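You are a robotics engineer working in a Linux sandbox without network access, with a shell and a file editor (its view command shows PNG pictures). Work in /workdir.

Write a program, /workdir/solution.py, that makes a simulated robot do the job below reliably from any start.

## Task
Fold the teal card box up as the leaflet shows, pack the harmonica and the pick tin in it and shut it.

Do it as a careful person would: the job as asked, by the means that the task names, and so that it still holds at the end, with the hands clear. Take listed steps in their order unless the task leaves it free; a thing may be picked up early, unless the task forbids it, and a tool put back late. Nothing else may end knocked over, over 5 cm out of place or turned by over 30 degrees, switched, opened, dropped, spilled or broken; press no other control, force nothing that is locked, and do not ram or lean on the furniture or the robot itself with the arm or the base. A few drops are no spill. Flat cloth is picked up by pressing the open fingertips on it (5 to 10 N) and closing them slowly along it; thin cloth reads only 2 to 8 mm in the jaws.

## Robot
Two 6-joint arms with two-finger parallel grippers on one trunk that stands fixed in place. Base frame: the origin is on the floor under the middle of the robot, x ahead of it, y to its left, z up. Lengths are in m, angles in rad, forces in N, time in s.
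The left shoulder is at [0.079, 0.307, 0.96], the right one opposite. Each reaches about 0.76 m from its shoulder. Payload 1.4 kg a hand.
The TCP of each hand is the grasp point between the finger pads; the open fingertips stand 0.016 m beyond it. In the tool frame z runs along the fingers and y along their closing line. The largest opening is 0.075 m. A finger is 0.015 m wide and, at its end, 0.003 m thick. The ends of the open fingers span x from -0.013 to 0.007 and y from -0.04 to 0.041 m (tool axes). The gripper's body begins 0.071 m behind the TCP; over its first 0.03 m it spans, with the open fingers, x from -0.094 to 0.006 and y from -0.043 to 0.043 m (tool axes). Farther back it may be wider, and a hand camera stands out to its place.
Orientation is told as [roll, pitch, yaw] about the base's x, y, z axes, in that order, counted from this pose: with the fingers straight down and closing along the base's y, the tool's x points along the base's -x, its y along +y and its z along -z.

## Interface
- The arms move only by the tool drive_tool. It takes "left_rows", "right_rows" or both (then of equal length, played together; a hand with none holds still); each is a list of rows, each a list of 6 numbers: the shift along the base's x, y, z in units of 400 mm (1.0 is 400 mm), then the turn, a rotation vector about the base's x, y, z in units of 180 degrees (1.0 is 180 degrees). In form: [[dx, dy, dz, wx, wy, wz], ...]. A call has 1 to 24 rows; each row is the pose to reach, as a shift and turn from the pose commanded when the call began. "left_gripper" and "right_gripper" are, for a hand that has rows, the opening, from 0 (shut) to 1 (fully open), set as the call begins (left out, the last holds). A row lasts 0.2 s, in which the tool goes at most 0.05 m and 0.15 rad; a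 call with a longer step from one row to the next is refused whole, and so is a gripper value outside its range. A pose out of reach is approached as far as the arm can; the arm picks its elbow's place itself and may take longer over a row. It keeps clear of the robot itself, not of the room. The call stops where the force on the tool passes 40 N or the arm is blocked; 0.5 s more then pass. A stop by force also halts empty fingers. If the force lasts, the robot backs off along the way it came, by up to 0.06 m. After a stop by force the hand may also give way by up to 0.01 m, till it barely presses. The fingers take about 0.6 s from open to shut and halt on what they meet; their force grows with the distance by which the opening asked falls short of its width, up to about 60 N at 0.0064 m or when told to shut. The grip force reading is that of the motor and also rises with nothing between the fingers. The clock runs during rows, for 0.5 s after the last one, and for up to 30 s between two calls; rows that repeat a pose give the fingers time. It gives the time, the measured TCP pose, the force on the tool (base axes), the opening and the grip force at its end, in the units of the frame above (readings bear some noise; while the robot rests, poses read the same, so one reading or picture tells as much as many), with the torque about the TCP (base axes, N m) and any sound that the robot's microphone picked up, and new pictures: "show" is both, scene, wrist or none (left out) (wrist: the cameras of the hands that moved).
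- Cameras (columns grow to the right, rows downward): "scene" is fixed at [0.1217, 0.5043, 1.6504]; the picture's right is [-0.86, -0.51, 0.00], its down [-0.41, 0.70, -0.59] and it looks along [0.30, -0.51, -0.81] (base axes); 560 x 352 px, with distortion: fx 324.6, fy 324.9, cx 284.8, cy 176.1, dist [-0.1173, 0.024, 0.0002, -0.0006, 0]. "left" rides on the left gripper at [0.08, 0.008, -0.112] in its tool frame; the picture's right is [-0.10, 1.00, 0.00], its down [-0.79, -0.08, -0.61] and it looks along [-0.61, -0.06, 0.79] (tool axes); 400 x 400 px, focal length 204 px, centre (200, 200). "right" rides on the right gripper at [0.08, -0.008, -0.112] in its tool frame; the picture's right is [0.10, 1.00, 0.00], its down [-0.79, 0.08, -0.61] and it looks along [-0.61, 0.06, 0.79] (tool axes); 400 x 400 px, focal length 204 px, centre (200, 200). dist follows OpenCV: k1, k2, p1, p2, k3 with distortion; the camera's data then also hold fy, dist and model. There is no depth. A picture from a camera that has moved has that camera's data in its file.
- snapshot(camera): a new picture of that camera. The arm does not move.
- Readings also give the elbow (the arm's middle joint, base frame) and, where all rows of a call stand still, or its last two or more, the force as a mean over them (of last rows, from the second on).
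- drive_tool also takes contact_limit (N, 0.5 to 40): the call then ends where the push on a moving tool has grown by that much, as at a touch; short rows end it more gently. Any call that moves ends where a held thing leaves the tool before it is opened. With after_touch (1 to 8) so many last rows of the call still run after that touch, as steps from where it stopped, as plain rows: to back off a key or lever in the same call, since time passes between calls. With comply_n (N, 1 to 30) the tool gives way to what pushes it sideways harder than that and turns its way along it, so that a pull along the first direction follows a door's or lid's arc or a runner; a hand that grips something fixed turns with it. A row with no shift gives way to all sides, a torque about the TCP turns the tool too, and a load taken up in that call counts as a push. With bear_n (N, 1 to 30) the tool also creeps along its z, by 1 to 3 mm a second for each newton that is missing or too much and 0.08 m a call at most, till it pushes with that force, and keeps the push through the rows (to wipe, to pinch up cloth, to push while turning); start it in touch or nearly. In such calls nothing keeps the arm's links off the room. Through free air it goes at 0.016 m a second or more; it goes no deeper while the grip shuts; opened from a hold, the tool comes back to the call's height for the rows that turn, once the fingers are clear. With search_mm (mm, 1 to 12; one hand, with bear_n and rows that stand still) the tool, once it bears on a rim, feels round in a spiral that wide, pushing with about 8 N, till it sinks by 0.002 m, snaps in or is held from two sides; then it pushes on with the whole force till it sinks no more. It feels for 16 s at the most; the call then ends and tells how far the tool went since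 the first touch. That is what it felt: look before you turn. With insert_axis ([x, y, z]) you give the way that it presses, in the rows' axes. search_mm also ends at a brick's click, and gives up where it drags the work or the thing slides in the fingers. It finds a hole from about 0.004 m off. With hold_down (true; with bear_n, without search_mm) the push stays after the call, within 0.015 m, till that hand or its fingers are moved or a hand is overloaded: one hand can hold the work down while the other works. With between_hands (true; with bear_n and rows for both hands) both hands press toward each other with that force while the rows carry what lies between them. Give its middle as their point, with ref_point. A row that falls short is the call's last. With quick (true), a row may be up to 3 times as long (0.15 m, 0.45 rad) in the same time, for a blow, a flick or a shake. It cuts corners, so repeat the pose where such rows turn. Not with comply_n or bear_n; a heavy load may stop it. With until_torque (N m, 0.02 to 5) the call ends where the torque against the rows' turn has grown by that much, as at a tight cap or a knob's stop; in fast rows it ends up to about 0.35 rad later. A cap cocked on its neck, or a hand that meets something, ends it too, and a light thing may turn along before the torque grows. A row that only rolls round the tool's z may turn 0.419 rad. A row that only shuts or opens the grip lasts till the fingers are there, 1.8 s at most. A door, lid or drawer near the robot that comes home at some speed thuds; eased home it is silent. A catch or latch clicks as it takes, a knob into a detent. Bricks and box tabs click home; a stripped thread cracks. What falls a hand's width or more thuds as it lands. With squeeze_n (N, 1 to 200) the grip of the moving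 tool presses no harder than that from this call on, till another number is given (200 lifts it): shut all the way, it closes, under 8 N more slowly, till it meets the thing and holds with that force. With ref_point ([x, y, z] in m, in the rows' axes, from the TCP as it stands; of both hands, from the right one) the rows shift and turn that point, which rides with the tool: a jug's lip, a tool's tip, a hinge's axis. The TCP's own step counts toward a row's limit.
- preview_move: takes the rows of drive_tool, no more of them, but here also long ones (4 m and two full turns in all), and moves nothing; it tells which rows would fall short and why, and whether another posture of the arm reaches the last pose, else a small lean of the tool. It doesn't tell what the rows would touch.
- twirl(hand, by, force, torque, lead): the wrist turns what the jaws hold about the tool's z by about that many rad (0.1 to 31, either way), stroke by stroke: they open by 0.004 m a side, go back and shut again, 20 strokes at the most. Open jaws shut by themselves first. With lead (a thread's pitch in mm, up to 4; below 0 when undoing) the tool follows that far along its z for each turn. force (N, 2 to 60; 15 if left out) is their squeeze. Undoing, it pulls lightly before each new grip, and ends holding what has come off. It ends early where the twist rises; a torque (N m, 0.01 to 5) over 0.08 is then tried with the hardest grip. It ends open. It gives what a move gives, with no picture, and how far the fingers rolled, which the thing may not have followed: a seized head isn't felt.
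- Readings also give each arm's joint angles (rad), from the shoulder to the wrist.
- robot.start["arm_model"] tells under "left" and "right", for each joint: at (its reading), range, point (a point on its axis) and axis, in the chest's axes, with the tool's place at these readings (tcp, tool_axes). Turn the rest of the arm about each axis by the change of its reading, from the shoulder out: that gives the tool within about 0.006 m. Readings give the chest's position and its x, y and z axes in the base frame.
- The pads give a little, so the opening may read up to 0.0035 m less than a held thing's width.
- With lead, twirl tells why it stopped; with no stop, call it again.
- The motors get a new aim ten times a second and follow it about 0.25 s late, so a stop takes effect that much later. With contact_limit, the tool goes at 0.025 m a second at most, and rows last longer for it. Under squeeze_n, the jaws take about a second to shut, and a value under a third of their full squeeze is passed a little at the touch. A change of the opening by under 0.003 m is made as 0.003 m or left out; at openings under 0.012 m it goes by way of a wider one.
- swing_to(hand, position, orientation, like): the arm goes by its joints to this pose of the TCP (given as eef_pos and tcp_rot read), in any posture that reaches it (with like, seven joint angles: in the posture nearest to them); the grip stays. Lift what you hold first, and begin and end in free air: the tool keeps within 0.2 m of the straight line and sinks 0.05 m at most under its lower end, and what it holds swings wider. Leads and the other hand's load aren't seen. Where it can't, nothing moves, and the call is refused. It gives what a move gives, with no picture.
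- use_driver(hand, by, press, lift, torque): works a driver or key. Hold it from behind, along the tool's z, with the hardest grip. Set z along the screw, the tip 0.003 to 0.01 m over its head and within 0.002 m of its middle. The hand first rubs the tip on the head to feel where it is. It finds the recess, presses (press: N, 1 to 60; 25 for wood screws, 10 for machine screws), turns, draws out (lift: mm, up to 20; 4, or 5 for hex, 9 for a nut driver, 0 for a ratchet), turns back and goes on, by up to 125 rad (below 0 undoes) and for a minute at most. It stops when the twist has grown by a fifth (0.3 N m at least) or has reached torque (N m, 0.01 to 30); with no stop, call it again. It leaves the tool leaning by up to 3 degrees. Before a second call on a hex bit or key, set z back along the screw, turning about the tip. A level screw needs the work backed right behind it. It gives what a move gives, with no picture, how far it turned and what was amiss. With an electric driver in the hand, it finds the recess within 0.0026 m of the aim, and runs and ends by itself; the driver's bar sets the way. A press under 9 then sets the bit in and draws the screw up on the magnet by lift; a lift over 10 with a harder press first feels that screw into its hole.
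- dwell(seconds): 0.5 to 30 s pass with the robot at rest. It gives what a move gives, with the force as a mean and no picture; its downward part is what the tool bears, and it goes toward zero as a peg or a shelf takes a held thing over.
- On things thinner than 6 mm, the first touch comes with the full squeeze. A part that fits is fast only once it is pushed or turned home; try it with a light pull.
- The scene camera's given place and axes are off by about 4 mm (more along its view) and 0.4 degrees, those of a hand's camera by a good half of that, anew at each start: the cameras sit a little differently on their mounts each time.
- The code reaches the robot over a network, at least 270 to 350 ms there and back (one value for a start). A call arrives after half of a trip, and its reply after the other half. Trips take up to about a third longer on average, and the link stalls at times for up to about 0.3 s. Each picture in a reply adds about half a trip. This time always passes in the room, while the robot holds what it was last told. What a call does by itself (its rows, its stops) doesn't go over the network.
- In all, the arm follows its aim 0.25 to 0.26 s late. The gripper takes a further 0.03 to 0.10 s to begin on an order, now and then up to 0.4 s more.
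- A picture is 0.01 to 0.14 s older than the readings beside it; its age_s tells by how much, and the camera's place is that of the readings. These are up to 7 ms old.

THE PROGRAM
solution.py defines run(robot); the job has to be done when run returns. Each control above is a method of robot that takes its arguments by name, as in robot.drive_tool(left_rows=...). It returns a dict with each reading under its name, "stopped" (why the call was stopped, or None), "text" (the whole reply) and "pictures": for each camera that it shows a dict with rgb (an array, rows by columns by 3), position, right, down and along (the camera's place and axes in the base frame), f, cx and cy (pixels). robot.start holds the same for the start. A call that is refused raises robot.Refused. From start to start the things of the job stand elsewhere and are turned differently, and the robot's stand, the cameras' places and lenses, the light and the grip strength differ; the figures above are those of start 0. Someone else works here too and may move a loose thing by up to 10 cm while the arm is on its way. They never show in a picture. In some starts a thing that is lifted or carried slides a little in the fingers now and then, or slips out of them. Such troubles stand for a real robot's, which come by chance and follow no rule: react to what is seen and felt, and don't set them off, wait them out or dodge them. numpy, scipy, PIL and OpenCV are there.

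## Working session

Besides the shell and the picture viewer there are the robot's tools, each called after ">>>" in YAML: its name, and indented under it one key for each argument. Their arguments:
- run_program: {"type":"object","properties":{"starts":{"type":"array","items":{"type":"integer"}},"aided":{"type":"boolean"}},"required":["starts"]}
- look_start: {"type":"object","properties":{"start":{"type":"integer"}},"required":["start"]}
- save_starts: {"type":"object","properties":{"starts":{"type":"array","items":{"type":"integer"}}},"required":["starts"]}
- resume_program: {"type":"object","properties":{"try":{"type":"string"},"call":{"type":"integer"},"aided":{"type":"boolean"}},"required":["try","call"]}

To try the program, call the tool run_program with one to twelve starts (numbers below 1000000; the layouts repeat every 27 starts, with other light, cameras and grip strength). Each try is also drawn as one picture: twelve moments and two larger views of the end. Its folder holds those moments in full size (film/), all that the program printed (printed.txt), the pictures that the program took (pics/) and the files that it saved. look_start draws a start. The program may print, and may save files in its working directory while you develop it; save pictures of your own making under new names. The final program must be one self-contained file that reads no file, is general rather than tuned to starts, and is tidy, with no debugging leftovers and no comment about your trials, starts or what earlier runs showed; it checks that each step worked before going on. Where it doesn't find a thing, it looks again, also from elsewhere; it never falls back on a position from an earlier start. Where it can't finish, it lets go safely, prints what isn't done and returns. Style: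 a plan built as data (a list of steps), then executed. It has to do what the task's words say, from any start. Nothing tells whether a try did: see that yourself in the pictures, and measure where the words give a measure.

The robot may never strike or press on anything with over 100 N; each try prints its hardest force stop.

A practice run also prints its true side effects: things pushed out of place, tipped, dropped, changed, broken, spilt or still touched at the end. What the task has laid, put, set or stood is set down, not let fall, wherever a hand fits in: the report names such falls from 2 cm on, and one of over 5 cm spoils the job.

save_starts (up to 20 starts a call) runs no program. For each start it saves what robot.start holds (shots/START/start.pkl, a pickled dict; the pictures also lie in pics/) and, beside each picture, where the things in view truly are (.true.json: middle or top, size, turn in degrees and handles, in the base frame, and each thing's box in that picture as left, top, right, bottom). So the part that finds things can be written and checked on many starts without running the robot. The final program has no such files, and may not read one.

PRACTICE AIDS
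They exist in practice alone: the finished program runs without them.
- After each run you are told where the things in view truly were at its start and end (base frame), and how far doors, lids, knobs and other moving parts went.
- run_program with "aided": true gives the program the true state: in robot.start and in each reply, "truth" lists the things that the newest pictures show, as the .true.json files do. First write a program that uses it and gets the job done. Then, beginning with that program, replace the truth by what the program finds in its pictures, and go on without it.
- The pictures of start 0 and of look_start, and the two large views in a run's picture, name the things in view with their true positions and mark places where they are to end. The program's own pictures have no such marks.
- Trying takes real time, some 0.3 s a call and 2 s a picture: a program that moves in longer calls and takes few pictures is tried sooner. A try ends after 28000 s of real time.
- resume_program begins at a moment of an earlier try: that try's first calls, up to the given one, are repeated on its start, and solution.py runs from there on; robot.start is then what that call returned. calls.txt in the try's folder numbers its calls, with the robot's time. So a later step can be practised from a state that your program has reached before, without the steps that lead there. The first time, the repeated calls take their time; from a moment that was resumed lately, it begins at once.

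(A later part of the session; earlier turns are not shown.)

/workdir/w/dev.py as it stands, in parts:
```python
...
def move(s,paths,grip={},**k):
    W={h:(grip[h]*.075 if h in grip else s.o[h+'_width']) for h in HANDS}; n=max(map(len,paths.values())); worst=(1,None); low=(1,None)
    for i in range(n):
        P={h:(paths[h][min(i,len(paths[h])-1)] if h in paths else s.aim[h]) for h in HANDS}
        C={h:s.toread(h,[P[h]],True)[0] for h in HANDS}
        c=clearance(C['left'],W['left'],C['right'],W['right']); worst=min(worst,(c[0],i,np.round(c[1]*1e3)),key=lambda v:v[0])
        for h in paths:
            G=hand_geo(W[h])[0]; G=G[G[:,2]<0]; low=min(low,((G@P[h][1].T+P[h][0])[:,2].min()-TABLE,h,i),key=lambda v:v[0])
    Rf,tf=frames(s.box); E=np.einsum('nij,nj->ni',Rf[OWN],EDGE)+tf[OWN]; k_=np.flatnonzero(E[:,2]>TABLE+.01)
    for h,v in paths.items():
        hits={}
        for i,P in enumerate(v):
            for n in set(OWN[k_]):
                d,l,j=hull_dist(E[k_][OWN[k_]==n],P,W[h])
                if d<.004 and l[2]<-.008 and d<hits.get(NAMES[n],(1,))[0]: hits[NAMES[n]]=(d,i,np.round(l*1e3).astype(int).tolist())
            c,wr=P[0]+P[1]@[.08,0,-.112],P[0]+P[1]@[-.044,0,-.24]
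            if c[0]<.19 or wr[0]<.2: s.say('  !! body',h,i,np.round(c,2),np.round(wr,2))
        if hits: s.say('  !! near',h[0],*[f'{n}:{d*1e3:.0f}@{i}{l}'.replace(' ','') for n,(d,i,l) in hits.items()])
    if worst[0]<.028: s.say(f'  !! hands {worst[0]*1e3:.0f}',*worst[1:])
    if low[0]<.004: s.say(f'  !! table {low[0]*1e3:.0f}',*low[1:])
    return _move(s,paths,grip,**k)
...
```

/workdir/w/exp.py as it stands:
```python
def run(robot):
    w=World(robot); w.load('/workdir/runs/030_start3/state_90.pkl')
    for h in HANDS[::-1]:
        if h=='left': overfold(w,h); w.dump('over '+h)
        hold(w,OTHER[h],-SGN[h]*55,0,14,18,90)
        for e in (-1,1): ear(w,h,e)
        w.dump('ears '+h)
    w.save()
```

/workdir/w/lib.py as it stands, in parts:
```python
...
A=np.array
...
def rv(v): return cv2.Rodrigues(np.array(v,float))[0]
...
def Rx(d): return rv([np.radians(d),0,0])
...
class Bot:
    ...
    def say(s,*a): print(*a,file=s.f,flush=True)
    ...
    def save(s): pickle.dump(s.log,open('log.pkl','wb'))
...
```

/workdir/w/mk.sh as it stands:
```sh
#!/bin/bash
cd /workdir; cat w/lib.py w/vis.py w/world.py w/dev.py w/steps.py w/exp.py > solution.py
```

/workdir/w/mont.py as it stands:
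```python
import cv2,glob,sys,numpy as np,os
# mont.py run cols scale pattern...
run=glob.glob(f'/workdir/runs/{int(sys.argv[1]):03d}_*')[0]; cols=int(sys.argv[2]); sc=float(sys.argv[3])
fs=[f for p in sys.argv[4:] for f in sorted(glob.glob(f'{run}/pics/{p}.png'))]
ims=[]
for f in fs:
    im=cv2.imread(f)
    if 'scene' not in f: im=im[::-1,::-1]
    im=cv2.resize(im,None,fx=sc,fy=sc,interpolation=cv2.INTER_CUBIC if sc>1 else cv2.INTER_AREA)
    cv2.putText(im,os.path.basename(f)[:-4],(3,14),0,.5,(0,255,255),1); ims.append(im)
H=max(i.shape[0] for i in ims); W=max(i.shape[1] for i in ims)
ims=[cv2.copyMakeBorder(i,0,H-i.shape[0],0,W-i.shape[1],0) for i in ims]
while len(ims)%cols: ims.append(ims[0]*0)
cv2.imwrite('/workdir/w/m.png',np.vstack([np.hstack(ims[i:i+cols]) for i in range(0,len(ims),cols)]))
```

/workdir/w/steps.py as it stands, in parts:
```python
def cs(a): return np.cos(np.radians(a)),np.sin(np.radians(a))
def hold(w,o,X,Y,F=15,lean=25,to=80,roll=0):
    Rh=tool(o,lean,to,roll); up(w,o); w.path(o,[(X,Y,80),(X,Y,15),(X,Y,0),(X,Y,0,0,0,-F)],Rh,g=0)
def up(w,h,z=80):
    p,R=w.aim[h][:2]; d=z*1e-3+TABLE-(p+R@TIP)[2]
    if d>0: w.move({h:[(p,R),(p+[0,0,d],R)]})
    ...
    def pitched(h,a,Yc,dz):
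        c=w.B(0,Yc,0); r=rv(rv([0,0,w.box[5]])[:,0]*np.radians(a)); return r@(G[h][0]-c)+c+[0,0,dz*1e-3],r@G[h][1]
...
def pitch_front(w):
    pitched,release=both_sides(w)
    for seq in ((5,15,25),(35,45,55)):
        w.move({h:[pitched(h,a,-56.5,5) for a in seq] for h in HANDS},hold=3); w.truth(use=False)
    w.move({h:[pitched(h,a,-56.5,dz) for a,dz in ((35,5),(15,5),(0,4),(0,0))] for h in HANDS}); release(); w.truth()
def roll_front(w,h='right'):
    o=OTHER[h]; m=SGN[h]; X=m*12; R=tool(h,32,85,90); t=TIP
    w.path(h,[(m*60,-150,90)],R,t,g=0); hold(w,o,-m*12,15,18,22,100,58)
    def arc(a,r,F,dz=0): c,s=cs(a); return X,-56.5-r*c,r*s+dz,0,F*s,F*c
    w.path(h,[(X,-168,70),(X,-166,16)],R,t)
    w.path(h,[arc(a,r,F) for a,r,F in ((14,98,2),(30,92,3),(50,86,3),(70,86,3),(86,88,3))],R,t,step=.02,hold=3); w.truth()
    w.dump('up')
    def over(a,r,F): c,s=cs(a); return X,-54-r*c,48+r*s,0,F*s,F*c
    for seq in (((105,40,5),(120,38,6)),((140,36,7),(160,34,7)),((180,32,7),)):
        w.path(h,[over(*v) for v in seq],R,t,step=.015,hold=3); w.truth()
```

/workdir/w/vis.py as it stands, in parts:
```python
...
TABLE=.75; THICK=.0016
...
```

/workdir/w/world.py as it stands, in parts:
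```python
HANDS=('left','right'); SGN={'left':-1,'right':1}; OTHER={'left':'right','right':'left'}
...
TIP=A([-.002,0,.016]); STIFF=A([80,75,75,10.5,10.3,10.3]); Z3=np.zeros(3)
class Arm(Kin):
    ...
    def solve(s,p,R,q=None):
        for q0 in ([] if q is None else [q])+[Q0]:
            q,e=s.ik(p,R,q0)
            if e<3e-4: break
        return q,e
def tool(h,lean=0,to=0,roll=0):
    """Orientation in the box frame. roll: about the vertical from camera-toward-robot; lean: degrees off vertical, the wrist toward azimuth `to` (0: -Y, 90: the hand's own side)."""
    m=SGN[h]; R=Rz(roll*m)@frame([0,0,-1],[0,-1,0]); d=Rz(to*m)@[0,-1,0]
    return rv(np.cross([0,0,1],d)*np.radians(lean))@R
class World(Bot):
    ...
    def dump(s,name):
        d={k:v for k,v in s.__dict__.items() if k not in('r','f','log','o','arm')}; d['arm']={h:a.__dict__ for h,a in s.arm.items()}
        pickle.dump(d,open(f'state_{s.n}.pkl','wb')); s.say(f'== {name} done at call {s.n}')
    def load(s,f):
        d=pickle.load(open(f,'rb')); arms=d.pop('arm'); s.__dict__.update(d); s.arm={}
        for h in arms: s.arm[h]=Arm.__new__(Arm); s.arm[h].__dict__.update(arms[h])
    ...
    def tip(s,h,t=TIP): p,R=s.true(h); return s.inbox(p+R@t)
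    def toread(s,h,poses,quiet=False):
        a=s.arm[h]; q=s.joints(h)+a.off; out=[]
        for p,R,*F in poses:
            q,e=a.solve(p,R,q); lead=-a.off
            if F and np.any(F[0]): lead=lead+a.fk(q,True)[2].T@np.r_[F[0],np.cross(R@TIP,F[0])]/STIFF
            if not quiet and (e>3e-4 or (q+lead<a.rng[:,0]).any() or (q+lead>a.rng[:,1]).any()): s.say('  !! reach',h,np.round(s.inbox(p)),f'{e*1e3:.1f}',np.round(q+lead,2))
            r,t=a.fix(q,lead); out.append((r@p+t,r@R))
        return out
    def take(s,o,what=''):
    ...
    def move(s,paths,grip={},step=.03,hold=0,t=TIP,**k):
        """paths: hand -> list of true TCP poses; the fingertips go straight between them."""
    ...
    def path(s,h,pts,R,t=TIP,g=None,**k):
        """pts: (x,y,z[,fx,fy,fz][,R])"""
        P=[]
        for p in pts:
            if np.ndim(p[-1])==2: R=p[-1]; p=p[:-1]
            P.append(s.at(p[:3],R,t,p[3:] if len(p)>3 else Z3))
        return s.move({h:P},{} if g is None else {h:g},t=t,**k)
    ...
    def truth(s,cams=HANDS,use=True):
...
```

```bash
cd /workdir; python3 - <<'E'
s=open('w/world.py').read()
s=s.replace("""            q,e=a.solve(p,R,q); lead=-a.off
""","""            q,e=a.solve(p,R,q); lead=-a.off
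            for _ in range(12):
                if abs(q[5]+lead[5])<a.rng[5,1]-.04: break
                Q=R@rv([0,0,-.04*np.sign(q[5]*(a.ax[5]@a.R[:,2]))]); p,R=p+(R-Q)@TIP,Q; q,e=a.solve(p,R,q)
""")
open('w/world.py','w').write(s)
E
w/mk.sh
```

```text
(no output)
```

>>> resume_program:
  try: "030_start3"
  call: 90
  aided: true

```text
start 3: the program ran to its end; ended at 253 s after 62 calls; force stops 0; side effects: gift box is still touched; picture: runs/033_start3/film.png
truly, at the start (base frame, m): teal card box middle [0.485, -0.059, 0.751], turned -90.0 degrees; harmonica middle [0.492, 0.273, 0.76], turned 141.0 degrees; teal card box inside top [0.487, -0.059, 0.753], turned -90.0 degrees; pick tin middle [0.522, -0.254, 0.759], turned -83.0 degrees; teal card box right front ear middle [0.402, -0.168, 0.751], turned to -0.0 degrees (shut 90.0, open 0.0); red plug middle [0.612, -0.483, 0.757], turned 90.0 degrees; red plug middle [0.612, -0.441, 0.757], turned 90.0 degrees; green plug middle [0.612, -0.524, 0.757], turned 90.0 degrees; green plug middle [0.612, -0.566, 0.757], turned 90.0 degrees
truly, at the end (base frame, m): teal card box middle [0.419, -0.019, 0.751], turned -87.0 degrees; harmonica middle [0.492, 0.273, 0.76], turned 141.0 degrees; teal card box inside top [0.421, -0.019, 0.753], turned -87.0 degrees; pick tin middle [0.522, -0.254, 0.759], turned -83.0 degrees; teal card box right side middle [0.424, -0.107, 0.775], turned to 85.1 degrees (shut 90.0, open 0.0); teal card box right front ear middle [0.366, -0.081, 0.777], turned to 84.8 degrees (shut 90.0, open 0.0); teal card box left back ear middle [0.471, 0.047, 0.778], turned to 85.4 degrees (shut 90.0, open 0.0); teal card box right back ear middle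 [0.478, -0.078, 0.777], turned to 84.2 degrees (shut 90.0, open 0.0); teal card box left side middle [0.414, 0.071, 0.775], turned to 82.5 degrees (shut 90.0, open 0.0); teal card box front wall middle [0.339, -0.023, 0.752], turned to 0.1 degrees (shut 90.0, open 0.0); teal card box back wall middle [0.499, -0.015, 0.751], turned to 0.1 degrees (shut 90.0, open 0.0); teal card box left front ear middle [0.36, 0.039, 0.779], turned to 85.4 degrees (shut 90.0, open 0.0); teal card box wall top middle [0.312, -0.024, 0.752], turned to -0.0 degrees (shut 90.0, open 0.0); teal card box left lid wing middle [0.571, 0.088, 0.752], turned to 0.3 degrees (shut 90.0, open 0.0); teal card box inner wall middle [0.285, -0.026, 0.752], turned to 0.0 degrees (shut 90.0, open 0.0); teal card box lid middle [0.574, -0.011, 0.752], turned to -0.1 degrees (shut 90.0, open 0.0)
truly, parts that move: teal card box right front ear turns from 90 (shut) to 0 (open) degrees: -0 at the start, -36 to 147.4 on the way, 84.8 at the end; teal card box left side turns from 90 (shut) to 0 (open) degrees: 71.7 at the start, 71.6 to 140.7 on the way, 82.5 at the end; teal card box right side turns from 90 (shut) to 0 (open) degrees: 91 at the start, 84.9 to 91 on the way, 85.1 at the end; teal card box front wall turns from 90 (shut) to 0 (open) degrees: 0 at the start, 0 to 0.2 on the way, 0.1 at the end; teal card box back wall turns from 90 (shut) to 0 (open) degrees: 0.1 at the start, 0 to 0.2 on the way, 0.1 at the end; teal card box left front ear turns from 90 (shut) to 0 (open) degrees: 0.1 at the start, -12.8 to 148.6 on the way, 85.4 at the end; teal card box left back ear turns from 90 (shut) to 0 (open) degrees: 0.4 at the start, -12.8 to 149.1 on the way, 85.4 at the end; teal card box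 right back ear turns from 90 (shut) to 0 (open) degrees: -36 at the start, -36 to 145.2 on the way, 84.2 at the end
```

```bash
cd /workdir; w/L
```

```text
/workdir/runs/033_start3
#91 l -29,-3,77 e -2,-2,-3 F 1,0,-2 w0.0 
#92 l -56,-2,-3 e 27,19,41 F 1,2,14 w0.0 
#93 r 108,-82,22 e -0,0,0 F -0,0,2 w44.6 
#94 r 74,-89,20 e 1,-2,-2 F 2,0,0 w5.3 
   T rfe=24 ls=72 rs=88 rbe=-36 ([0.422, -0.018, 0.751], -86.0, 0)
  !! near r rfe:-0@0[4,10,-11]
#96 r 48,-56,22 e -3,-3,-0 F 0,-1,1 w5.5 
   T rfe=83 ls=72 rs=87 rbe=-36 ([0.422, -0.018, 0.751], -86.0, 0)
  !! near r rfe:-0@0[3,11,-13] rs:2@2[8,-12,-16]
#98 r 65,-19,22 e -3,3,-0 F 2,1,-1 w5.6 
   T rfe=144 ls=72 rs=85 rbe=-36 ([0.422, -0.018, 0.751], -86.0, 0)
  !! near r rfe:-1@0[3,-1,-13]
#100 r 66,-22,21 e -2,1,-1 F 0,1,-0 w2.1 
   T rfe=147 rs=89 ls=72 rbe=-36 ([0.419, -0.019, 0.751], -87.0, 0)
  !! near r rs:3@0[9,-19,-16] rfe:-4@0[-4,-10,-10]
#102 r 53,-52,21 e 2,0,-1 F 1,-4,1 w11.1 
#103 r 54,-55,72 e 3,-3,-3 F -1,0,-2 w30.1 
   T ls=72 rfe=85 rs=86 rbe=-36 ([0.419, -0.019, 0.751], -87.0, 0)
#105 r 54,-54,76 e 3,-2,-4 F -1,0,-1 w30.1 
#106 r 106,83,23 e -2,0,1 F -1,0,1 w45.1 
  !! near r rbe:-0@0[2,-3,-11]
#107 r 107,81,23 e -0,-1,1 F 1,-1,0 w5.0 
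   T rbe=-35 ls=72 rs=89 rfe=85 ([0.42, -0.019, 0.751], -87.0, 0)
  !! near r rbe:2@0[8,-13,-15]
#109 r 53,57,24 e 3,3,2 F 2,-7,0 w5.1 
   T rbe=84 ls=72 rs=90 rfe=85 ([0.42, -0.019, 0.751], -87.0, 0)
  !! near r rbe:-1@0[5,-10,-12]
#111 r 67,26,22 e -1,4,0 F -2,3,0 w5.1 
   T rbe=144 ls=72 rs=88 rfe=85 ([0.42, -0.019, 0.751], -87.0, 0)
#113 r 67,26,22 e -1,3,-0 F -2,3,0 w2.0 
   T rbe=145 ls=72 rs=89 rfe=85 ([0.42, -0.019, 0.751], -87.0, 0)
  !! near r rbe:-3@0[1,8,-9]
#115 r 50,51,20 e -0,-1,-2 F 0,-4,0 w11.0 
#116 r 51,51,73 e 0,-1,-2 F -2,5,-2 w30.0 
   T ls=72 rbe=84 rs=85 rfe=85 ([0.42, -0.019, 0.751], -87.0, 0)
== ears right done at call 117
#118 r 51,51,77 e 0,-1,-3 F -2,8,-2 w30.0 
#119 r 26,0,-1 e -31,31,48 F 1,-2,17 w0.0 
#120 l -59,-4,76 e 1,-3,-4 F 0,-0,-1 w0.0 
#121 l -55,-0,24 e -0,10,25 F -4,-2,8 w0.0 
#122 l -55,-0,24 e 0,10,25 F -6,-1,8 w0.0 
   T ls=141 rs=85 rfe=85 rbe=84 lbe=-13 lfe=-13 ([0.42, -0.019, 0.751], -87.0, 0)
#124 l -114,-2,75 e 1,-1,-5 F 0,0,-2 w0.0 
   T rs=85 rfe=85 rbe=84 ls=82 ([0.42, -0.019, 0.751], -87.0, 0)
== over left done at call 125
#126 r 24,-1,78 e -1,-0,-2 F -2,4,-1 w0.0 
  !! near r rs:1@2[4,-19,-41]
#127 r 57,-3,-2 e -21,17,40 F -1,4,15 w0.0 
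#128 l -86,-90,25 e 1,-0,3 F -2,-0,2 w45.4 
#129 l -74,-90,23 e -1,-3,1 F -3,-1,-0 w5.0 
   T lfe=19 rs=85 rfe=85 rbe=84 ls=91 ([0.42, -0.019, 0.751], -87.0, 0)
  !! near l lfe:1@0[4,-11,-10]
#131 l -49,-58,20 e 1,-4,-2 F -3,-5,-0 w5.1 
   T lfe=84 rs=85 rfe=85 rbe=84 ls=89 ([0.42, -0.019, 0.751], -87.0, 0)
  !! near l lfe:-1@0[4,-10,-13] ls:1@2[7,11,-15]
#133 l -67,-23,21 e 1,-0,-1 F -5,-5,1 w5.2 
   T lfe=143 rs=85 ls=86 rfe=85 rbe=84 ([0.42, -0.019, 0.751], -87.0, 0)
  !! near l ls:3@0[8,13,-16]
#135 l -68,-23,21 e 0,-0,-1 F -0,-2,-1 w2.0 
   T lfe=149 rs=85 ls=90 rfe=85 rbe=84 ([0.419, -0.019, 0.752], -87.0, 0)
  !! near l ls:3@0[9,18,-16] lfe:-3@0[-4,10,-9]
#137 l -53,-53,21 e -3,-1,-1 F -2,-2,-2 w11.0 
#138 l -54,-52,74 e -3,-0,-1 F -1,1,-2 w30.0 
   T rs=85 rfe=85 rbe=84 lfe=85 ls=81 ([0.419, -0.019, 0.751], -87.0, 0)
#140 l -53,-52,77 e -3,0,-3 F 4,4,-2 w30.0 
#141 l -84,90,26 e 2,0,4 F -1,-3,1 w45.0 
  !! near l lbe:-3@0[1,7,-11]
#142 l -85,89,24 e 2,-0,2 F 0,1,1 w6.1 
   T lbe=6 rs=85 rfe=85 rbe=84 ls=91 lfe=85 ([0.419, -0.019, 0.751], -87.0, 0)
  !! near l lbe:-3@0[2,8,-12]
#144 l -52,55,23 e -2,2,1 F -3,-4,-1 w4.8 
   T lbe=84 rs=85 rfe=85 rbe=84 ls=87 lfe=85 ([0.419, -0.019, 0.751], -87.0, 0)
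  !! near l lbe:-0@0[4,11,-13]
#146 l -67,25,22 e 1,3,-0 F 3,5,-0 w4.7 
   T lbe=145 rs=85 ls=92 rfe=85 rbe=84 lfe=85 ([0.419, -0.019, 0.751], -87.0, 0)
#148 l -69,23,22 e -1,1,-0 F 1,1,1 w2.1 
   T lbe=149 rs=85 ls=91 rfe=85 rbe=84 lfe=85 ([0.419, -0.019, 0.751], -87.0, 0)
  !! near l lbe:-4@0[1,-9,-9]
#150 l -48,52,21 e 2,-0,-1 F 3,4,-1 w11.1 
#151 l -53,49,71 e -2,-3,-4 F 0,-0,-3 w30.1 
   T rs=85 rfe=85 lbe=85 rbe=84 ls=82 lfe=85 ([0.419, -0.019, 0.751], -87.0, 0)
== ears left done at call 152
```

```bash
cd /workdir; python3 - <<'E'
s=open('w/steps.py').read()
s=s.replace("""    for seq in ((5,15,25),(35,45,55)):
        w.move({h:[pitched(h,a,-56.5,5) for a in seq] for h in HANDS},hold=3); w.truth(use=False)""","""    w.move({h:[pitched(h,a,-56.5,5) for a in (5,15,25,35,45,52)] for h in HANDS},hold=3); w.truth(use=False)""")
s=s[:s.index('def roll_front')]+'''def roll_front(w,h='right'):
    o=OTHER[h]; m=SGN[h]; X=m*12; R=tool(h,42,88,90); t=TIP
    up(w,h); w.path(h,[(m*60,-150,90)],R,t,g=0); hold(w,o,-m*15,18,18,24,100,58)
    def arc(a,r,F,dz=0): c,s=cs(a); return X,-56.5-r*c,r*s+dz,0,F*s,F*c
    w.path(h,[(X,-168,70),(X,-166,16)],R,t)
    w.path(h,[arc(a,r,F) for a,r,F in ((14,98,2),(30,92,3),(50,86,2),(70,88,1),(80,90,1))],R,t,step=.025); w.truth()
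    g=.72; t=A([-.002,-m*g*.0375,.016]); w.path(h,[arc(78,92,0)],R,t,g=g); w.truth()
    w.dump('up')
    def over(a,r,F): c,s=cs(a); return X,-56-r*c,48+r*s,0,F*s,F*c
    for seq in (((90,44,3),(102,44,6)),((115,44,6),),((135,42,3),)):
        w.path(h,[over(*v) for v in seq],R,t,step=.015,hold=3); w.truth()
    up(w,o,70); w.path(o,[(-m*130,30,110)],tool(o,30,90,0)); w.truth()
    w.dump('half')
    for seq in (((155,40,3),(180,38,5)),((205,38,8),),((225,38,9),)):
        w.path(h,[over(*v) for v in seq],R,t,step=.015,hold=3); w.truth()
'''
open('w/steps.py','w').write(s)
E
cat > w/exp.py <<'E'
def run(robot):
    w=World(robot); w.load('/workdir/runs/033_start3/state_152.pkl')
    pitch_front(w); w.dump('pitch')
    roll_front(w); w.dump('roll')
    w.save()
E
w/mk.sh
```

```text
(no output)
```

>>> resume_program:
  try: "033_start3"
  call: 152
  aided: true

```text
start 3: the program ran to its end; ended at 316 s after 43 calls; force stops 0; side effects: gift box roll is still touched; gift box inner is still touched; picture: runs/034_start3/film.png
truly, at the start (base frame, m): teal card box middle [0.485, -0.059, 0.751], turned -90.0 degrees; harmonica middle [0.492, 0.273, 0.76], turned 141.0 degrees; teal card box inside top [0.487, -0.059, 0.753], turned -90.0 degrees; pick tin middle [0.522, -0.254, 0.759], turned -83.0 degrees; teal card box right front ear middle [0.402, -0.168, 0.751], turned to -0.0 degrees (shut 90.0, open 0.0); red plug middle [0.612, -0.483, 0.757], turned 90.0 degrees; red plug middle [0.612, -0.441, 0.757], turned 90.0 degrees; green plug middle [0.612, -0.524, 0.757], turned 90.0 degrees; green plug middle [0.612, -0.566, 0.757], turned 90.0 degrees
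truly, at the end (base frame, m): teal card box middle [0.458, -0.014, 0.751], turned -85.0 degrees; harmonica middle [0.492, 0.273, 0.76], turned 141.0 degrees; teal card box inside top [0.46, -0.014, 0.753], turned -85.0 degrees; pick tin middle [0.522, -0.254, 0.759], turned -83.0 degrees; teal card box wall top middle [0.409, -0.018, 0.801], turned to 38.5 degrees (shut 90.0, open 0.0); teal card box inner wall middle [0.428, -0.017, 0.819], turned to 1.2 degrees (shut 90.0, open 0.0); teal card box front wall middle [0.404, -0.019, 0.775], turned to 95.8 degrees (shut 90.0, open 0.0); teal card box right front ear middle [0.433, -0.087, 0.778], turned to 137.4 degrees (shut 90.0, open 0.0); teal card box left front ear middle [0.413, 0.05, 0.78], turned to 119.6 degrees (shut 90.0, open 0.0); teal card box left side middle [0.45, 0.078, 0.774], turned to 76.1 degrees (shut 90.0, open 0.0); teal card box right side middle [0.467, -0.104, 0.775], turned to 80.3 degrees (shut 90.0, open 0.0); teal card box left back ear middle [0.508, 0.058, 0.781], turned to 84.9 degrees (shut 90.0, open 0.0); teal card box right back ear middle [0.52, -0.073, 0.779], turned to 83.4 degrees (shut 90.0, open 0.0); teal card box back wall middle [0.538, -0.006, 0.751], turned to 0.0 degrees (shut 90.0, open 0.0); teal card box left lid wing middle [0.606, 0.099, 0.752], turned to 0.3 degrees (shut 90.0, open 0.0); teal card box lid middle [0.613, 0.001, 0.752], turned to -0.0 degrees (shut 90.0, open 0.0)
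truly, parts that move: teal card box right front ear turns from 90 (shut) to 0 (open) degrees: -0 at the start, -36 to 147.4 on the way, 137.4 at the end; teal card box left side turns from 90 (shut) to 0 (open) degrees: 71.7 at the start, 71.6 to 140.7 on the way, 76.1 at the end; teal card box right side turns from 90 (shut) to 0 (open) degrees: 91 at the start, 80.3 to 91 on the way, 80.3 at the end; teal card box front wall turns from 90 (shut) to 0 (open) degrees: 0 at the start, 0 to 95.8 on the way, 95.8 at the end; teal card box back wall turns from 90 (shut) to 0 (open) degrees: 0.1 at the start, -0.2 to 0.2 on the way, 0 at the end; teal card box left front ear turns from 90 (shut) to 0 (open) degrees: 0.1 at the start, -12.8 to 148.6 on the way, 119.6 at the end; teal card box left back ear turns from 90 (shut) to 0 (open) degrees: 0.4 at the start, -12.8 to 149.1 on the way, 84.9 at the end; teal card box right back ear turns from 90 (shut) to 0 (open) degrees: -36 at the start, -36 to 145.2 on the way, 83.4 at the end
```

```bash
cd /workdir; w/L
```

```text
/workdir/runs/034_start3
#153 l -52,49,75 e -2,-3,-5 F -4,-7,-1 w30.1 
  !! near r rs:1@0[5,-19,-41]
#154 r 56,-3,78 e 1,-4,-2 F -0,1,-3 w0.0 
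#155 l -89,-6,15 e -1,2,2 F -1,-1,1 w30.1 r 88,-8,18 e 1,0,4 F 1,1,1 w30.0 
  !! near l ls:-0@0[5,0,-18]
  !! near r rs:-0@0[1,0,-18]
#156 l -88,-7,14 e -0,1,-0 F 0,2,0 w2.1 r 88,-8,16 e 1,-0,2 F 1,-2,0 w2.1 
  !! near l ls:-0@0[-20,1,-10]
  !! near r rs:0@0[-20,-1,-10]
#157 l -88,-39,51 e 0,-1,-1 F 1,1,2 w2.1 r 88,-39,49 e 1,-2,-2 F -0,2,-2 w2.1 
   T ls=82 rs=85 rfe=84 lfe=84 lbe=85 rbe=84 fw=50 wt=2 iw=1 ([0.396, -0.022, 0.796], -87.0, 51)
  !! near l ls:1@2[-15,0,-17]
  !! near r rs:1@2[-8,0,-15]
#160 l -90,-8,16 e -1,0,2 F -3,-5,1 w2.1 r 89,-9,17 e 1,-1,3 F 1,-3,1 w2.1 
#161 l -88,-8,17 e -0,-0,3 F -1,-2,0 w30.1 r 89,-8,15 e 1,-0,1 F 1,-2,-1 w30.1 
#162 l -100,-8,80 e -2,-0,-5 F 1,2,-3 w30.1 r 96,-8,81 e 2,-0,-4 F -3,7,-1 w30.1 
   T ls=82 rs=87 rfe=84 lfe=84 lbe=85 rbe=84 fw=24 wt=1 iw=1 ([0.418, -0.02, 0.751], -87.0, 0)
== pitch done at call 164
#165 r 61,-150,88 e 1,-0,-2 F -2,2,2 w0.0 
#166 l -16,18,-1 e 40,30,63 F 1,4,21 w0.0 
#167 r 10,-164,15 e -2,2,-1 F 1,-1,2 w0.0 
  !! near r iw:-2@0[1,-4,-13]
#168 r 11,-75,90 e -0,-10,-2 F 1,-4,-0 w0.0 
   T iw=6 lbe=85 wt=7 ls=82 fw=75 lfe=87 rfe=88 rbe=84 rs=86 ([0.418, -0.02, 0.751], -87.0, 0)
#171 r 10,-107,90 e -1,-4,1 F -2,4,1 w53.5 
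   T iw=5 lbe=85 wt=6 ls=82 lfe=86 fw=74 rbe=84 rfe=87 rs=86 ([0.418, -0.02, 0.751], -87.0, 0)
== up done at call 173
#174 r 13,-60,94 e 1,-26,-9 F -0,-5,0 w53.3 
   T iw=12 lbe=85 wt=16 ls=81 fw=91 lfe=93 rfe=97 rs=85 rbe=84 ([0.418, -0.02, 0.751], -87.0, 0)
  !! hands 25 0 [ -85.  -66. -123.]
#177 r 13,-53,89 e -3,-22,-4 F -0,-5,2 w53.4 
   T iw=13 lbe=85 wt=25 ls=81 fw=91 lfe=94 rfe=99 rbe=84 rs=85 ([0.418, -0.02, 0.751], -87.0, 0)
  !! hands 27 0 [ -7. -53.  34.]
#180 r 13,-47,83 e -3,-5,9 F 0,-2,4 w53.5 
   T iw=13 wt=36 lbe=85 ls=81 fw=91 rfe=99 lfe=95 rbe=84 rs=85 ([0.418, -0.02, 0.751], -87.0, 0)
  !! hands 13 1 [-74. -59. -49.]
#183 l -17,17,65 e -2,-1,-5 F 2,3,-1 w0.0 
#184 l -131,28,109 e -1,-2,-1 F -2,-3,-1 w0.0 
   T iw=12 wt=37 fw=91 rfe=99 rs=85 lfe=95 ls=81 lbe=85 rbe=84 ([0.418, -0.02, 0.751], -87.0, 0)
== half done at call 186
  !! near r iw:-4@1[-1,-31,-33]
#187 r 10,-41,56 e -15,18,26 F 1,-3,9 w53.5 
   T wt=24 iw=1 fw=91 rfe=91 lfe=93 ls=82 rs=84 lbe=85 rbe=83 ([0.458, -0.014, 0.751], -85.0, 0)
  !! near r iw:-1@0[5,-16,-74]
#190 r 10,-77,57 e -20,21,59 F 7,-7,24 w53.0 
   T wt=38 iw=1 fw=94 rfe=134 lfe=117 ls=80 rs=83 lbe=85 rbe=83 ([0.458, -0.014, 0.751], -85.0, 0)
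  !! near r iw:-7@0[-12,-41,-63]
#193 r 10,-80,52 e -21,47,64 F 11,-2,27 w53.2 
   T wt=38 iw=1 fw=96 rfe=136 lfe=119 ls=76 rs=81 lbe=85 rbe=83 ([0.458, -0.014, 0.751], -85.0, 0)
== roll done at call 195
```

```bash
cd /workdir; python3 - <<'E'
s=open('w/steps.py').read()
s=s[:s.index("    def over(a,r,F)")]+'''def roll_over(w,h='right'):
    o=OTHER[h]; m=SGN[h]; X=m*12; R=Rx(16)@tool(h,38,90,90); g=.72; t=A([-.002,-m*g*.0375,.016])
    def over(a,r,F,Y=-56): c,s=cs(a); return X,Y-r*c,48+r*s,0,F*s,F*c
    def show(): w.say('     tip',np.round(w.tip(h,t))); w.truth([h])
    w.path(h,[over(65,40,0)],R,t); w.path(o,[(-m*15,18,0,0,0,-18)],tool(o,24,100,58))
    for seq in (((90,38,3),(105,38,8)),((125,38,8),),((145,38,5),),((160,37,3),),((176,36,3),)):
        w.path(h,[over(*v) for v in seq],R,t,step=.015,hold=3); show()
    up(w,o,70); w.path(o,[(-m*130,30,110)],tool(o,30,90,0)); w.truth()
    w.dump('half')
    for seq in (((190,33,7,-52),),((205,33,10,-51),),((225,33,10,-51),)):
        w.path(h,[over(*v) for v in seq],R,t,step=.015,hold=3); show()
'''
s=s.replace("    w.dump('up')\n","")
s=s.replace("""def up(w,h,z=80):
    p,R=w.aim[h][:2]; d=z*1e-3+TABLE-(p+R@TIP)[2]""","""def up(w,h,z=80):
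    p,R=w.aim[h][:2]; d=z*1e-3+TABLE-(p+R@TIP)[2]""")
open('w/steps.py','w').write(s)
E
cat > w/exp.py <<'E'
def run(robot):
    w=World(robot); w.load('/workdir/runs/034_start3/state_173.pkl')
    roll_over(w); w.dump('roll')
    w.save()
E
w/mk.sh; sed -i "s/s.say('  !! near',h\[0\]/NEAR and s.say('  !! near',h[0]/; 1i NEAR=False" w/dev.py; w/mk.sh
```

```text
(no output)
```

>>> resume_program:
  try: "034_start3"
  call: 173
  aided: true

```text
start 3: the program ran to its end; ended at 319 s after 22 calls; force stops 0; side effects: gift box right front ear is still touched; gift box inner is still touched; picture: runs/035_start3/film.png
truly, at the start (base frame, m): teal card box middle [0.485, -0.059, 0.751], turned -90.0 degrees; harmonica middle [0.492, 0.273, 0.76], turned 141.0 degrees; teal card box inside top [0.487, -0.059, 0.753], turned -90.0 degrees; pick tin middle [0.522, -0.254, 0.759], turned -83.0 degrees; teal card box right front ear middle [0.402, -0.168, 0.751], turned to -0.0 degrees (shut 90.0, open 0.0); red plug middle [0.612, -0.483, 0.757], turned 90.0 degrees; red plug middle [0.612, -0.441, 0.757], turned 90.0 degrees; green plug middle [0.612, -0.524, 0.757], turned 90.0 degrees; green plug middle [0.612, -0.566, 0.757], turned 90.0 degrees
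truly, at the end (base frame, m): teal card box middle [0.432, -0.022, 0.761], turned -85.0 degrees; harmonica middle [0.492, 0.273, 0.76], turned 141.0 degrees; teal card box inside top [0.434, -0.022, 0.763], turned -85.0 degrees; pick tin middle [0.522, -0.254, 0.759], turned -83.0 degrees; teal card box front wall middle [0.359, -0.029, 0.769], turned to 47.9 degrees (shut 90.0, open 0.0); teal card box wall top middle [0.339, -0.031, 0.787], turned to 9.5 degrees (shut 90.0, open 0.0); teal card box right front ear middle [0.378, -0.087, 0.778], turned to 82.4 degrees (shut 90.0, open 0.0); teal card box inner wall middle [0.323, -0.033, 0.808], turned to 3.5 degrees (shut 90.0, open 0.0); teal card box left front ear middle [0.369, 0.034, 0.783], turned to 85.1 degrees (shut 90.0, open 0.0); teal card box right side middle [0.437, -0.111, 0.782], turned to 84.8 degrees (shut 90.0, open 0.0); teal card box left side middle [0.422, 0.067, 0.786], turned to 81.2 degrees (shut 90.0, open 0.0); teal card box left back ear middle [0.478, 0.045, 0.797], turned to 85.3 degrees (shut 90.0, open 0.0); teal card box right back ear middle [0.49, -0.08, 0.792], turned to 83.9 degrees (shut 90.0, open 0.0); teal card box left lid wing middle [0.58, 0.09, 0.782], turned to 0.3 degrees (shut 90.0, open 0.0); teal card box back wall middle [0.512, -0.015, 0.771], turned to -1.0 degrees (shut 90.0, open 0.0); teal card box lid middle [0.586, -0.009, 0.779], turned to -0.1 degrees (shut 90.0, open 0.0)
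truly, parts that move: teal card box right front ear turns from 90 (shut) to 0 (open) degrees: -0 at the start, -0 to 88.5 on the way, 82.4 at the end; teal card box right side turns from 90 (shut) to 0 (open) degrees: 85.1 at the start, 84.8 to 86.7 on the way, 84.8 at the end; teal card box left back ear turns from 90 (shut) to 0 (open) degrees: 85.4 at the start, 85.3 to 85.4 on the way, 85.3 at the end; teal card box right back ear turns from 90 (shut) to 0 (open) degrees: 84.2 at the start, 83.9 to 84.2 on the way, 83.9 at the end; teal card box left side turns from 90 (shut) to 0 (open) degrees: 82.5 at the start, 81.2 to 82.7 on the way, 81.2 at the end; teal card box front wall turns from 90 (shut) to 0 (open) degrees: 0.1 at the start, 0.1 to 81.8 on the way, 47.9 at the end; teal card box back wall turns from 90 (shut) to 0 (open) degrees: 0.1 at the start, -1 to 0.6 on the way, -1 at the end; teal card box left front ear turns from 90 (shut) to 0 (open) degrees: 85.4 at the start, 84.4 to 87.9 on the way, 85.1 at the end
```

```bash
cd /workdir; w/L
```

```text
/workdir/runs/035_start3
#174 r 10,-102,78 e -2,-3,1 F -0,-0,1 w53.6 
#175 l -16,18,-1 e 40,30,63 F 0,2,19 w0.0 
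#176 r 14,-44,90 e -1,-17,-10 F -0,-4,0 w53.8 
     tip [ 15. -19. 100.]
   T iw=1 lbe=85 wt=7 ls=81 fw=76 rfe=88 lfe=87 rbe=84 rs=85 ([0.418, -0.02, 0.751], -87.0, 0)
  !! hands 25 0 [  4. -44.  41.]
#178 r 18,-37,77 e -5,-6,1 F 0,-3,2 w53.8 
     tip [ 19. -12.  87.]
   T iw=2 wt=8 lbe=85 rfe=88 ls=81 fw=82 lfe=88 rbe=84 rs=85 ([0.418, -0.02, 0.751], -87.0, 0)
  !! hands 27 0 [-29. -50.  38.]
#180 r 22,-51,53 e -1,-5,-1 F 0,-1,-1 w53.7 
     tip [ 22. -25.  60.]
   T wt=7 iw=1 rfe=86 lbe=85 fw=65 ls=81 lfe=85 rs=85 rbe=84 ([0.418, -0.02, 0.751], -87.0, 0)
  !! hands 24 0 [-18. -50.  40.]
#182 r 20,-53,43 e 0,-2,-1 F 0,-1,1 w53.7 
     tip [ 20. -27.  50.]
   T wt=7 rfe=86 iw=1 fw=62 lbe=85 ls=81 lfe=85 rs=85 rbe=84 ([0.418, -0.02, 0.751], -87.0, 0)
#184 r 21,-58,30 e -0,-1,-0 F -1,-1,1 w53.7 
     tip [ 21. -32.  36.]
   T rfe=85 wt=7 fw=58 iw=2 lbe=85 ls=81 rs=85 lfe=85 rbe=84 ([0.418, -0.02, 0.751], -87.0, 0)
#186 l -16,18,66 e -0,0,-4 F 0,-2,-1 w0.0 
#187 l -130,30,106 e -0,0,-4 F 0,-0,-1 w0.0 
   T wt=7 rfe=85 fw=51 iw=2 rs=85 lfe=85 ls=81 lbe=85 rbe=84 ([0.429, -0.019, 0.752], -86.0, 1)
== half done at call 189
#190 r 27,-76,9 e -7,8,8 F -0,-2,4 w53.9 
     tip [ 27. -49.  14.]
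   T rfe=82 fw=46 wt=7 iw=2 rs=85 lfe=85 ls=81 lbe=85 rbe=84 ([0.431, -0.021, 0.752], -85.0, 1)
#192 r 23,-84,6 e -20,36,26 F -1,1,11 w53.7 
     tip [ 23. -57.  10.]
   T fw=48 rfe=82 wt=9 iw=3 lfe=85 rs=85 ls=81 lbe=85 rbe=84 ([0.432, -0.021, 0.758], -85.0, 6)
#194 r 22,-87,6 e -19,54,34 F 2,3,14 w53.6 
     tip [ 22. -60.  10.]
   T fw=48 wt=10 rfe=82 iw=4 lfe=85 rs=85 ls=81 lbe=85 rbe=84 ([0.432, -0.022, 0.761], -85.0, 8)
== roll done at call 195
```

```bash
cd /workdir; ls runs/035_start3/pics runs/034_start3/pics | grep png | tr '\n' ' '; python3 - <<'E'
import cv2,glob,numpy as np
fs=sorted(glob.glob('/workdir/runs/034_start3/pics/*right.png'))[3:7]+sorted(glob.glob('/workdir/runs/035_start3/pics/*right.png'))[:2]
ims=[cv2.putText(cv2.imread(f)[::-1,::-1].copy(),f[14:17]+f[-14:-4],(3,14),0,.5,(0,255,255),1) for f in fs]
cv2.imwrite('/workdir/w/m.png',np.vstack([np.hstack(ims[:3]),np.hstack(ims[3:])]))
E
```

```text
192_left.png 199_left.png 200_right.png 204_left.png 205_right.png 211_left.png 212_right.png 214_left.png 215_right.png 217_left.png 218_right.png 220_left.png 221_right.png 224_left.png 225_right.png 228_left.png 229_right.png 231_left.png 232_right.png 234_left.png 235_right.png 237_left.png 238_right.png 217_right.png 221_right.png 224_right.png 226_right.png 228_right.png 230_right.png 233_left.png 234_right.png 236_right.png 239_right.png 241_right.png 
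```

View /workdir/w/m.png

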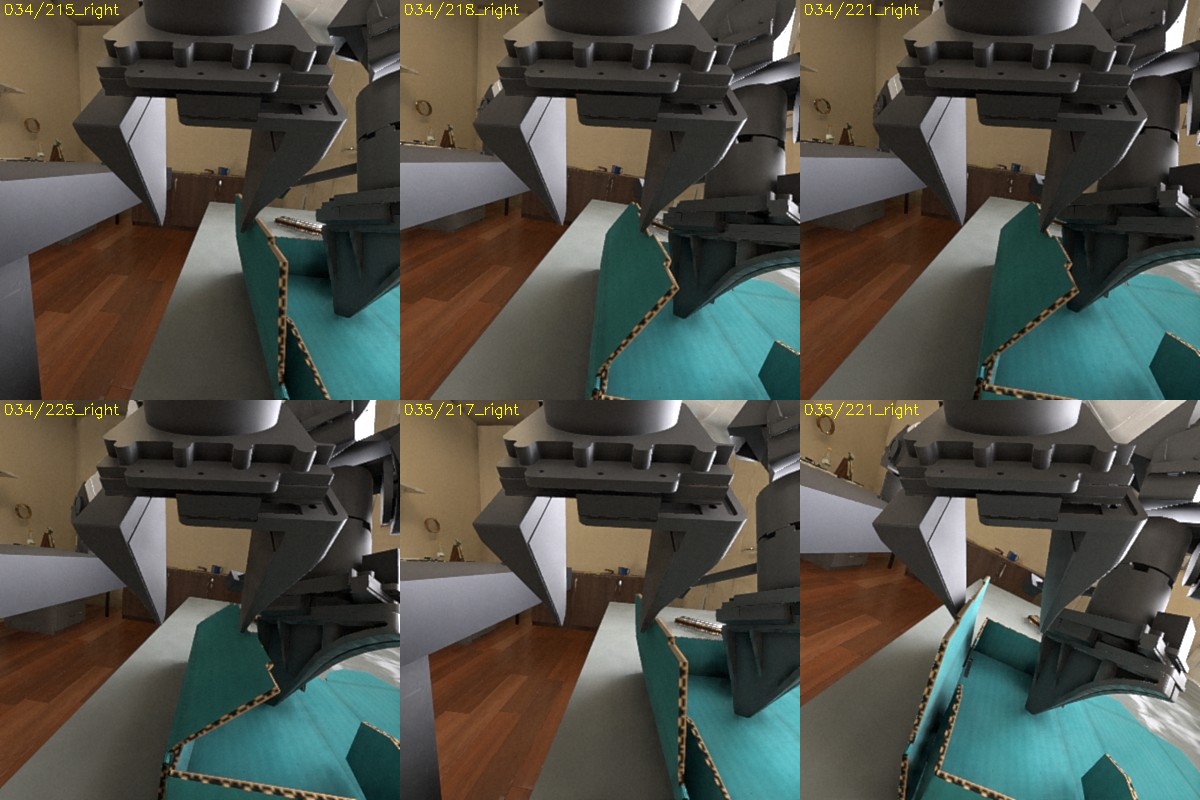

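```bash
cd /workdir; python3 - <<'E'
s=open('w/steps.py').read()
s=s[:s.index("def roll_over")]+'''def roll_over(w,h='right'):
    o=OTHER[h]; m=SGN[h]; X=m*12; R=Rx(24)@tool(h,30,90,90); g=.72; t=A([-.002,-m*g*.0375,.016])
    def show(): w.say('     tip',np.round(w.tip(h,t))); w.truth([h])
    w.path(h,[(X,-85,78)],R,t); show()
    for seq in (((-60,80),(-42,82)),((-28,81),),((-20,73),),((-15,62),),((-14,50),)):
        w.path(h,[(X,*v) for v in seq],R,t,step=.01,hold=3); show()
    up(w,o,70); w.path(o,[(-m*130,30,110)],tool(o,30,90,0)); w.truth()
    w.dump('half')
    for seq in (((-17,40),),((-22,30),),((-30,20),)):
        w.path(h,[(X,*v) for v in seq],R,t,step=.01,hold=3); show()
'''
open('w/steps.py','w').write(s)
E
w/mk.sh
```

```text
(no output)
```

>>> resume_program:
  try: "034_start3"
  call: 173
  aided: true

```text
start 3: the program ran to its end; ended at 319 s after 22 calls; force stops 0; side effects: gift box inner is still touched; picture: runs/036_start3/film.png
truly, at the start (base frame, m): teal card box middle [0.485, -0.059, 0.751], turned -90.0 degrees; harmonica middle [0.492, 0.273, 0.76], turned 141.0 degrees; teal card box inside top [0.487, -0.059, 0.753], turned -90.0 degrees; pick tin middle [0.522, -0.254, 0.759], turned -83.0 degrees; teal card box right front ear middle [0.402, -0.168, 0.751], turned to -0.0 degrees (shut 90.0, open 0.0); red plug middle [0.612, -0.483, 0.757], turned 90.0 degrees; red plug middle [0.612, -0.441, 0.757], turned 90.0 degrees; green plug middle [0.612, -0.524, 0.757], turned 90.0 degrees; green plug middle [0.612, -0.566, 0.757], turned 90.0 degrees
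truly, at the end (base frame, m): teal card box middle [0.451, 0.0, 0.751], turned -86.0 degrees; harmonica middle [0.492, 0.273, 0.76], turned 141.0 degrees; teal card box inside top [0.453, 0.0, 0.753], turned -86.0 degrees; pick tin middle [0.522, -0.254, 0.759], turned -83.0 degrees; teal card box wall top middle [0.399, -0.004, 0.799], turned to 74.9 degrees (shut 90.0, open 0.0); teal card box inner wall middle [0.425, -0.002, 0.798], turned to 19.6 degrees (shut 90.0, open 0.0); teal card box front wall middle [0.395, -0.004, 0.775], turned to 90.8 degrees (shut 90.0, open 0.0); teal card box right front ear middle [0.406, -0.062, 0.776], turned to 98.4 degrees (shut 90.0, open 0.0); teal card box left front ear middle [0.398, 0.055, 0.776], turned to 98.8 degrees (shut 90.0, open 0.0); teal card box right side middle [0.457, -0.087, 0.775], turned to 87.2 degrees (shut 90.0, open 0.0); teal card box left side middle [0.445, 0.087, 0.775], turned to 87.2 degrees (shut 90.0, open 0.0); teal card box right back ear middle [0.511, -0.057, 0.776], turned to 84.0 degrees (shut 90.0, open 0.0); teal card box left back ear middle [0.502, 0.065, 0.776], turned to 85.3 degrees (shut 90.0, open 0.0); teal card box back wall middle [0.531, 0.006, 0.752], turned to 0.0 degrees (shut 90.0, open 0.0); teal card box left lid wing middle [0.601, 0.11, 0.752], turned to 0.3 degrees (shut 90.0, open 0.0); teal card box lid middle [0.606, 0.011, 0.752], turned to -0.0 degrees (shut 90.0, open 0.0)
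truly, parts that move: teal card box right front ear turns from 90 (shut) to 0 (open) degrees: -0 at the start, -0 to 114.1 on the way, 98.4 at the end; teal card box inner wall turns from 90 (shut) to 0 (open) degrees: 5.1 at the start, 3.4 to 19.8 on the way, 19.6 at the end; teal card box left back ear turns from 90 (shut) to 0 (open) degrees: 85.3 at the start, 85.3 to 85.3 on the way, 85.3 at the end; teal card box back wall turns from 90 (shut) to 0 (open) degrees: 0.1 at the start, 0 to 0.2 on the way, 0 at the end; teal card box wall top turns from 90 (shut) to 0 (open) degrees: 5.7 at the start, 4 to 74.9 on the way, 74.9 at the end; teal card box left side turns from 90 (shut) to 0 (open) degrees: 81.7 at the start, 81.1 to 87.2 on the way, 87.2 at the end; teal card box left front ear turns from 90 (shut) to 0 (open) degrees: 86.3 at the start, 85.4 to 104.5 on the way, 98.8 at the end; teal card box front wall turns from 90 (shut) to 0 (open) degrees: 73.7 at the start, 67.6 to 92 on the way, 90.8 at the end
```

```bash
cd /workdir; w/L; python3 w/mont.py 36 4 0.8 '2[2-9]*right'
```

```text
/workdir/runs/036_start3
#174 r 12,-113,68 e -0,-3,1 F -2,1,0 w53.6 
     tip [ 12. -88.  78.]
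   T iw=3 lbe=85 wt=4 ls=82 fw=68 lfe=85 rfe=86 rbe=84 rs=86 ([0.418, -0.02, 0.751], -87.0, 0)
#176 r 12,-77,67 e 0,-10,-3 F 1,-4,1 w53.5 
     tip [ 12. -52.  78.]
   T iw=6 wt=8 lbe=85 fw=91 ls=81 rfe=90 lfe=91 rbe=84 rs=86 ([0.418, -0.02, 0.751], -87.0, 0)
#178 r 13,-70,66 e 1,-16,-4 F 2,-5,3 w53.4 
     tip [ 13. -44.  76.]
   T iw=11 wt=16 lbe=85 fw=91 ls=81 rfe=105 lfe=97 rbe=84 rs=85 ([0.418, -0.02, 0.751], -87.0, 0)
  !! hands 24 0 [-15. -46.  40.]
#180 r 13,-60,59 e 1,-15,-2 F 2,-5,3 w53.4 
     tip [ 12. -35.  69.]
   T wt=38 iw=12 lbe=85 fw=92 rfe=112 ls=81 lfe=101 rbe=84 rs=85 ([0.418, -0.02, 0.751], -87.0, 0)
  !! hands 18 0 [-21. -45.  30.]
#182 r 13,-54,51 e 1,-14,0 F 2,-6,4 w53.4 
     tip [ 12. -29.  61.]
   T wt=58 iw=12 fw=92 lbe=85 rfe=114 ls=82 lfe=103 rbe=84 rs=85 ([0.418, -0.02, 0.751], -87.0, 0)
  !! hands 16 0 [-15. -39.  32.]
#184 r 7,-44,48 e -5,-5,9 F 1,-5,7 w53.6 
     tip [  7. -19.  59.]
   T wt=61 iw=18 fw=92 lbe=85 rfe=111 ls=83 lfe=104 rbe=84 rs=85 ([0.418, -0.02, 0.751], -87.0, 0)
  !! hands 22 1 [-90. -72. -50.]
#186 l -18,18,67 e -3,-0,-3 F 3,5,-2 w0.0 
#187 l -130,29,107 e 0,-1,-2 F 3,9,-1 w0.0 
   T wt=61 iw=14 fw=91 rfe=99 lfe=101 rs=85 ls=83 lbe=85 rbe=84 ([0.425, -0.016, 0.751], -86.0, 0)
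== half done at call 189
#190 r 2,-31,45 e -10,10,15 F 1,-2,5 w53.7 
     tip [ 2. -7. 57.]
   T wt=66 iw=16 fw=91 rfe=98 lfe=100 rs=85 ls=85 rbe=84 lbe=85 ([0.437, -0.011, 0.751], -86.0, 0)
#192 r -2,-33,41 e -13,13,21 F 1,-3,5 w53.7 
     tip [-1. -9. 54.]
   T wt=69 iw=18 fw=91 rfe=98 lfe=99 rs=86 ls=86 rbe=84 lbe=85 ([0.447, -0.003, 0.751], -86.0, 0)
#194 r -2,-34,36 e -13,20,26 F 0,-1,5 w53.8 
     tip [ -1. -10.  49.]
   T wt=75 iw=20 fw=91 rfe=98 lfe=99 rs=87 ls=87 rbe=84 lbe=85 ([0.451, 0.0, 0.751], -86.0, 0)
== roll done at call 195
```

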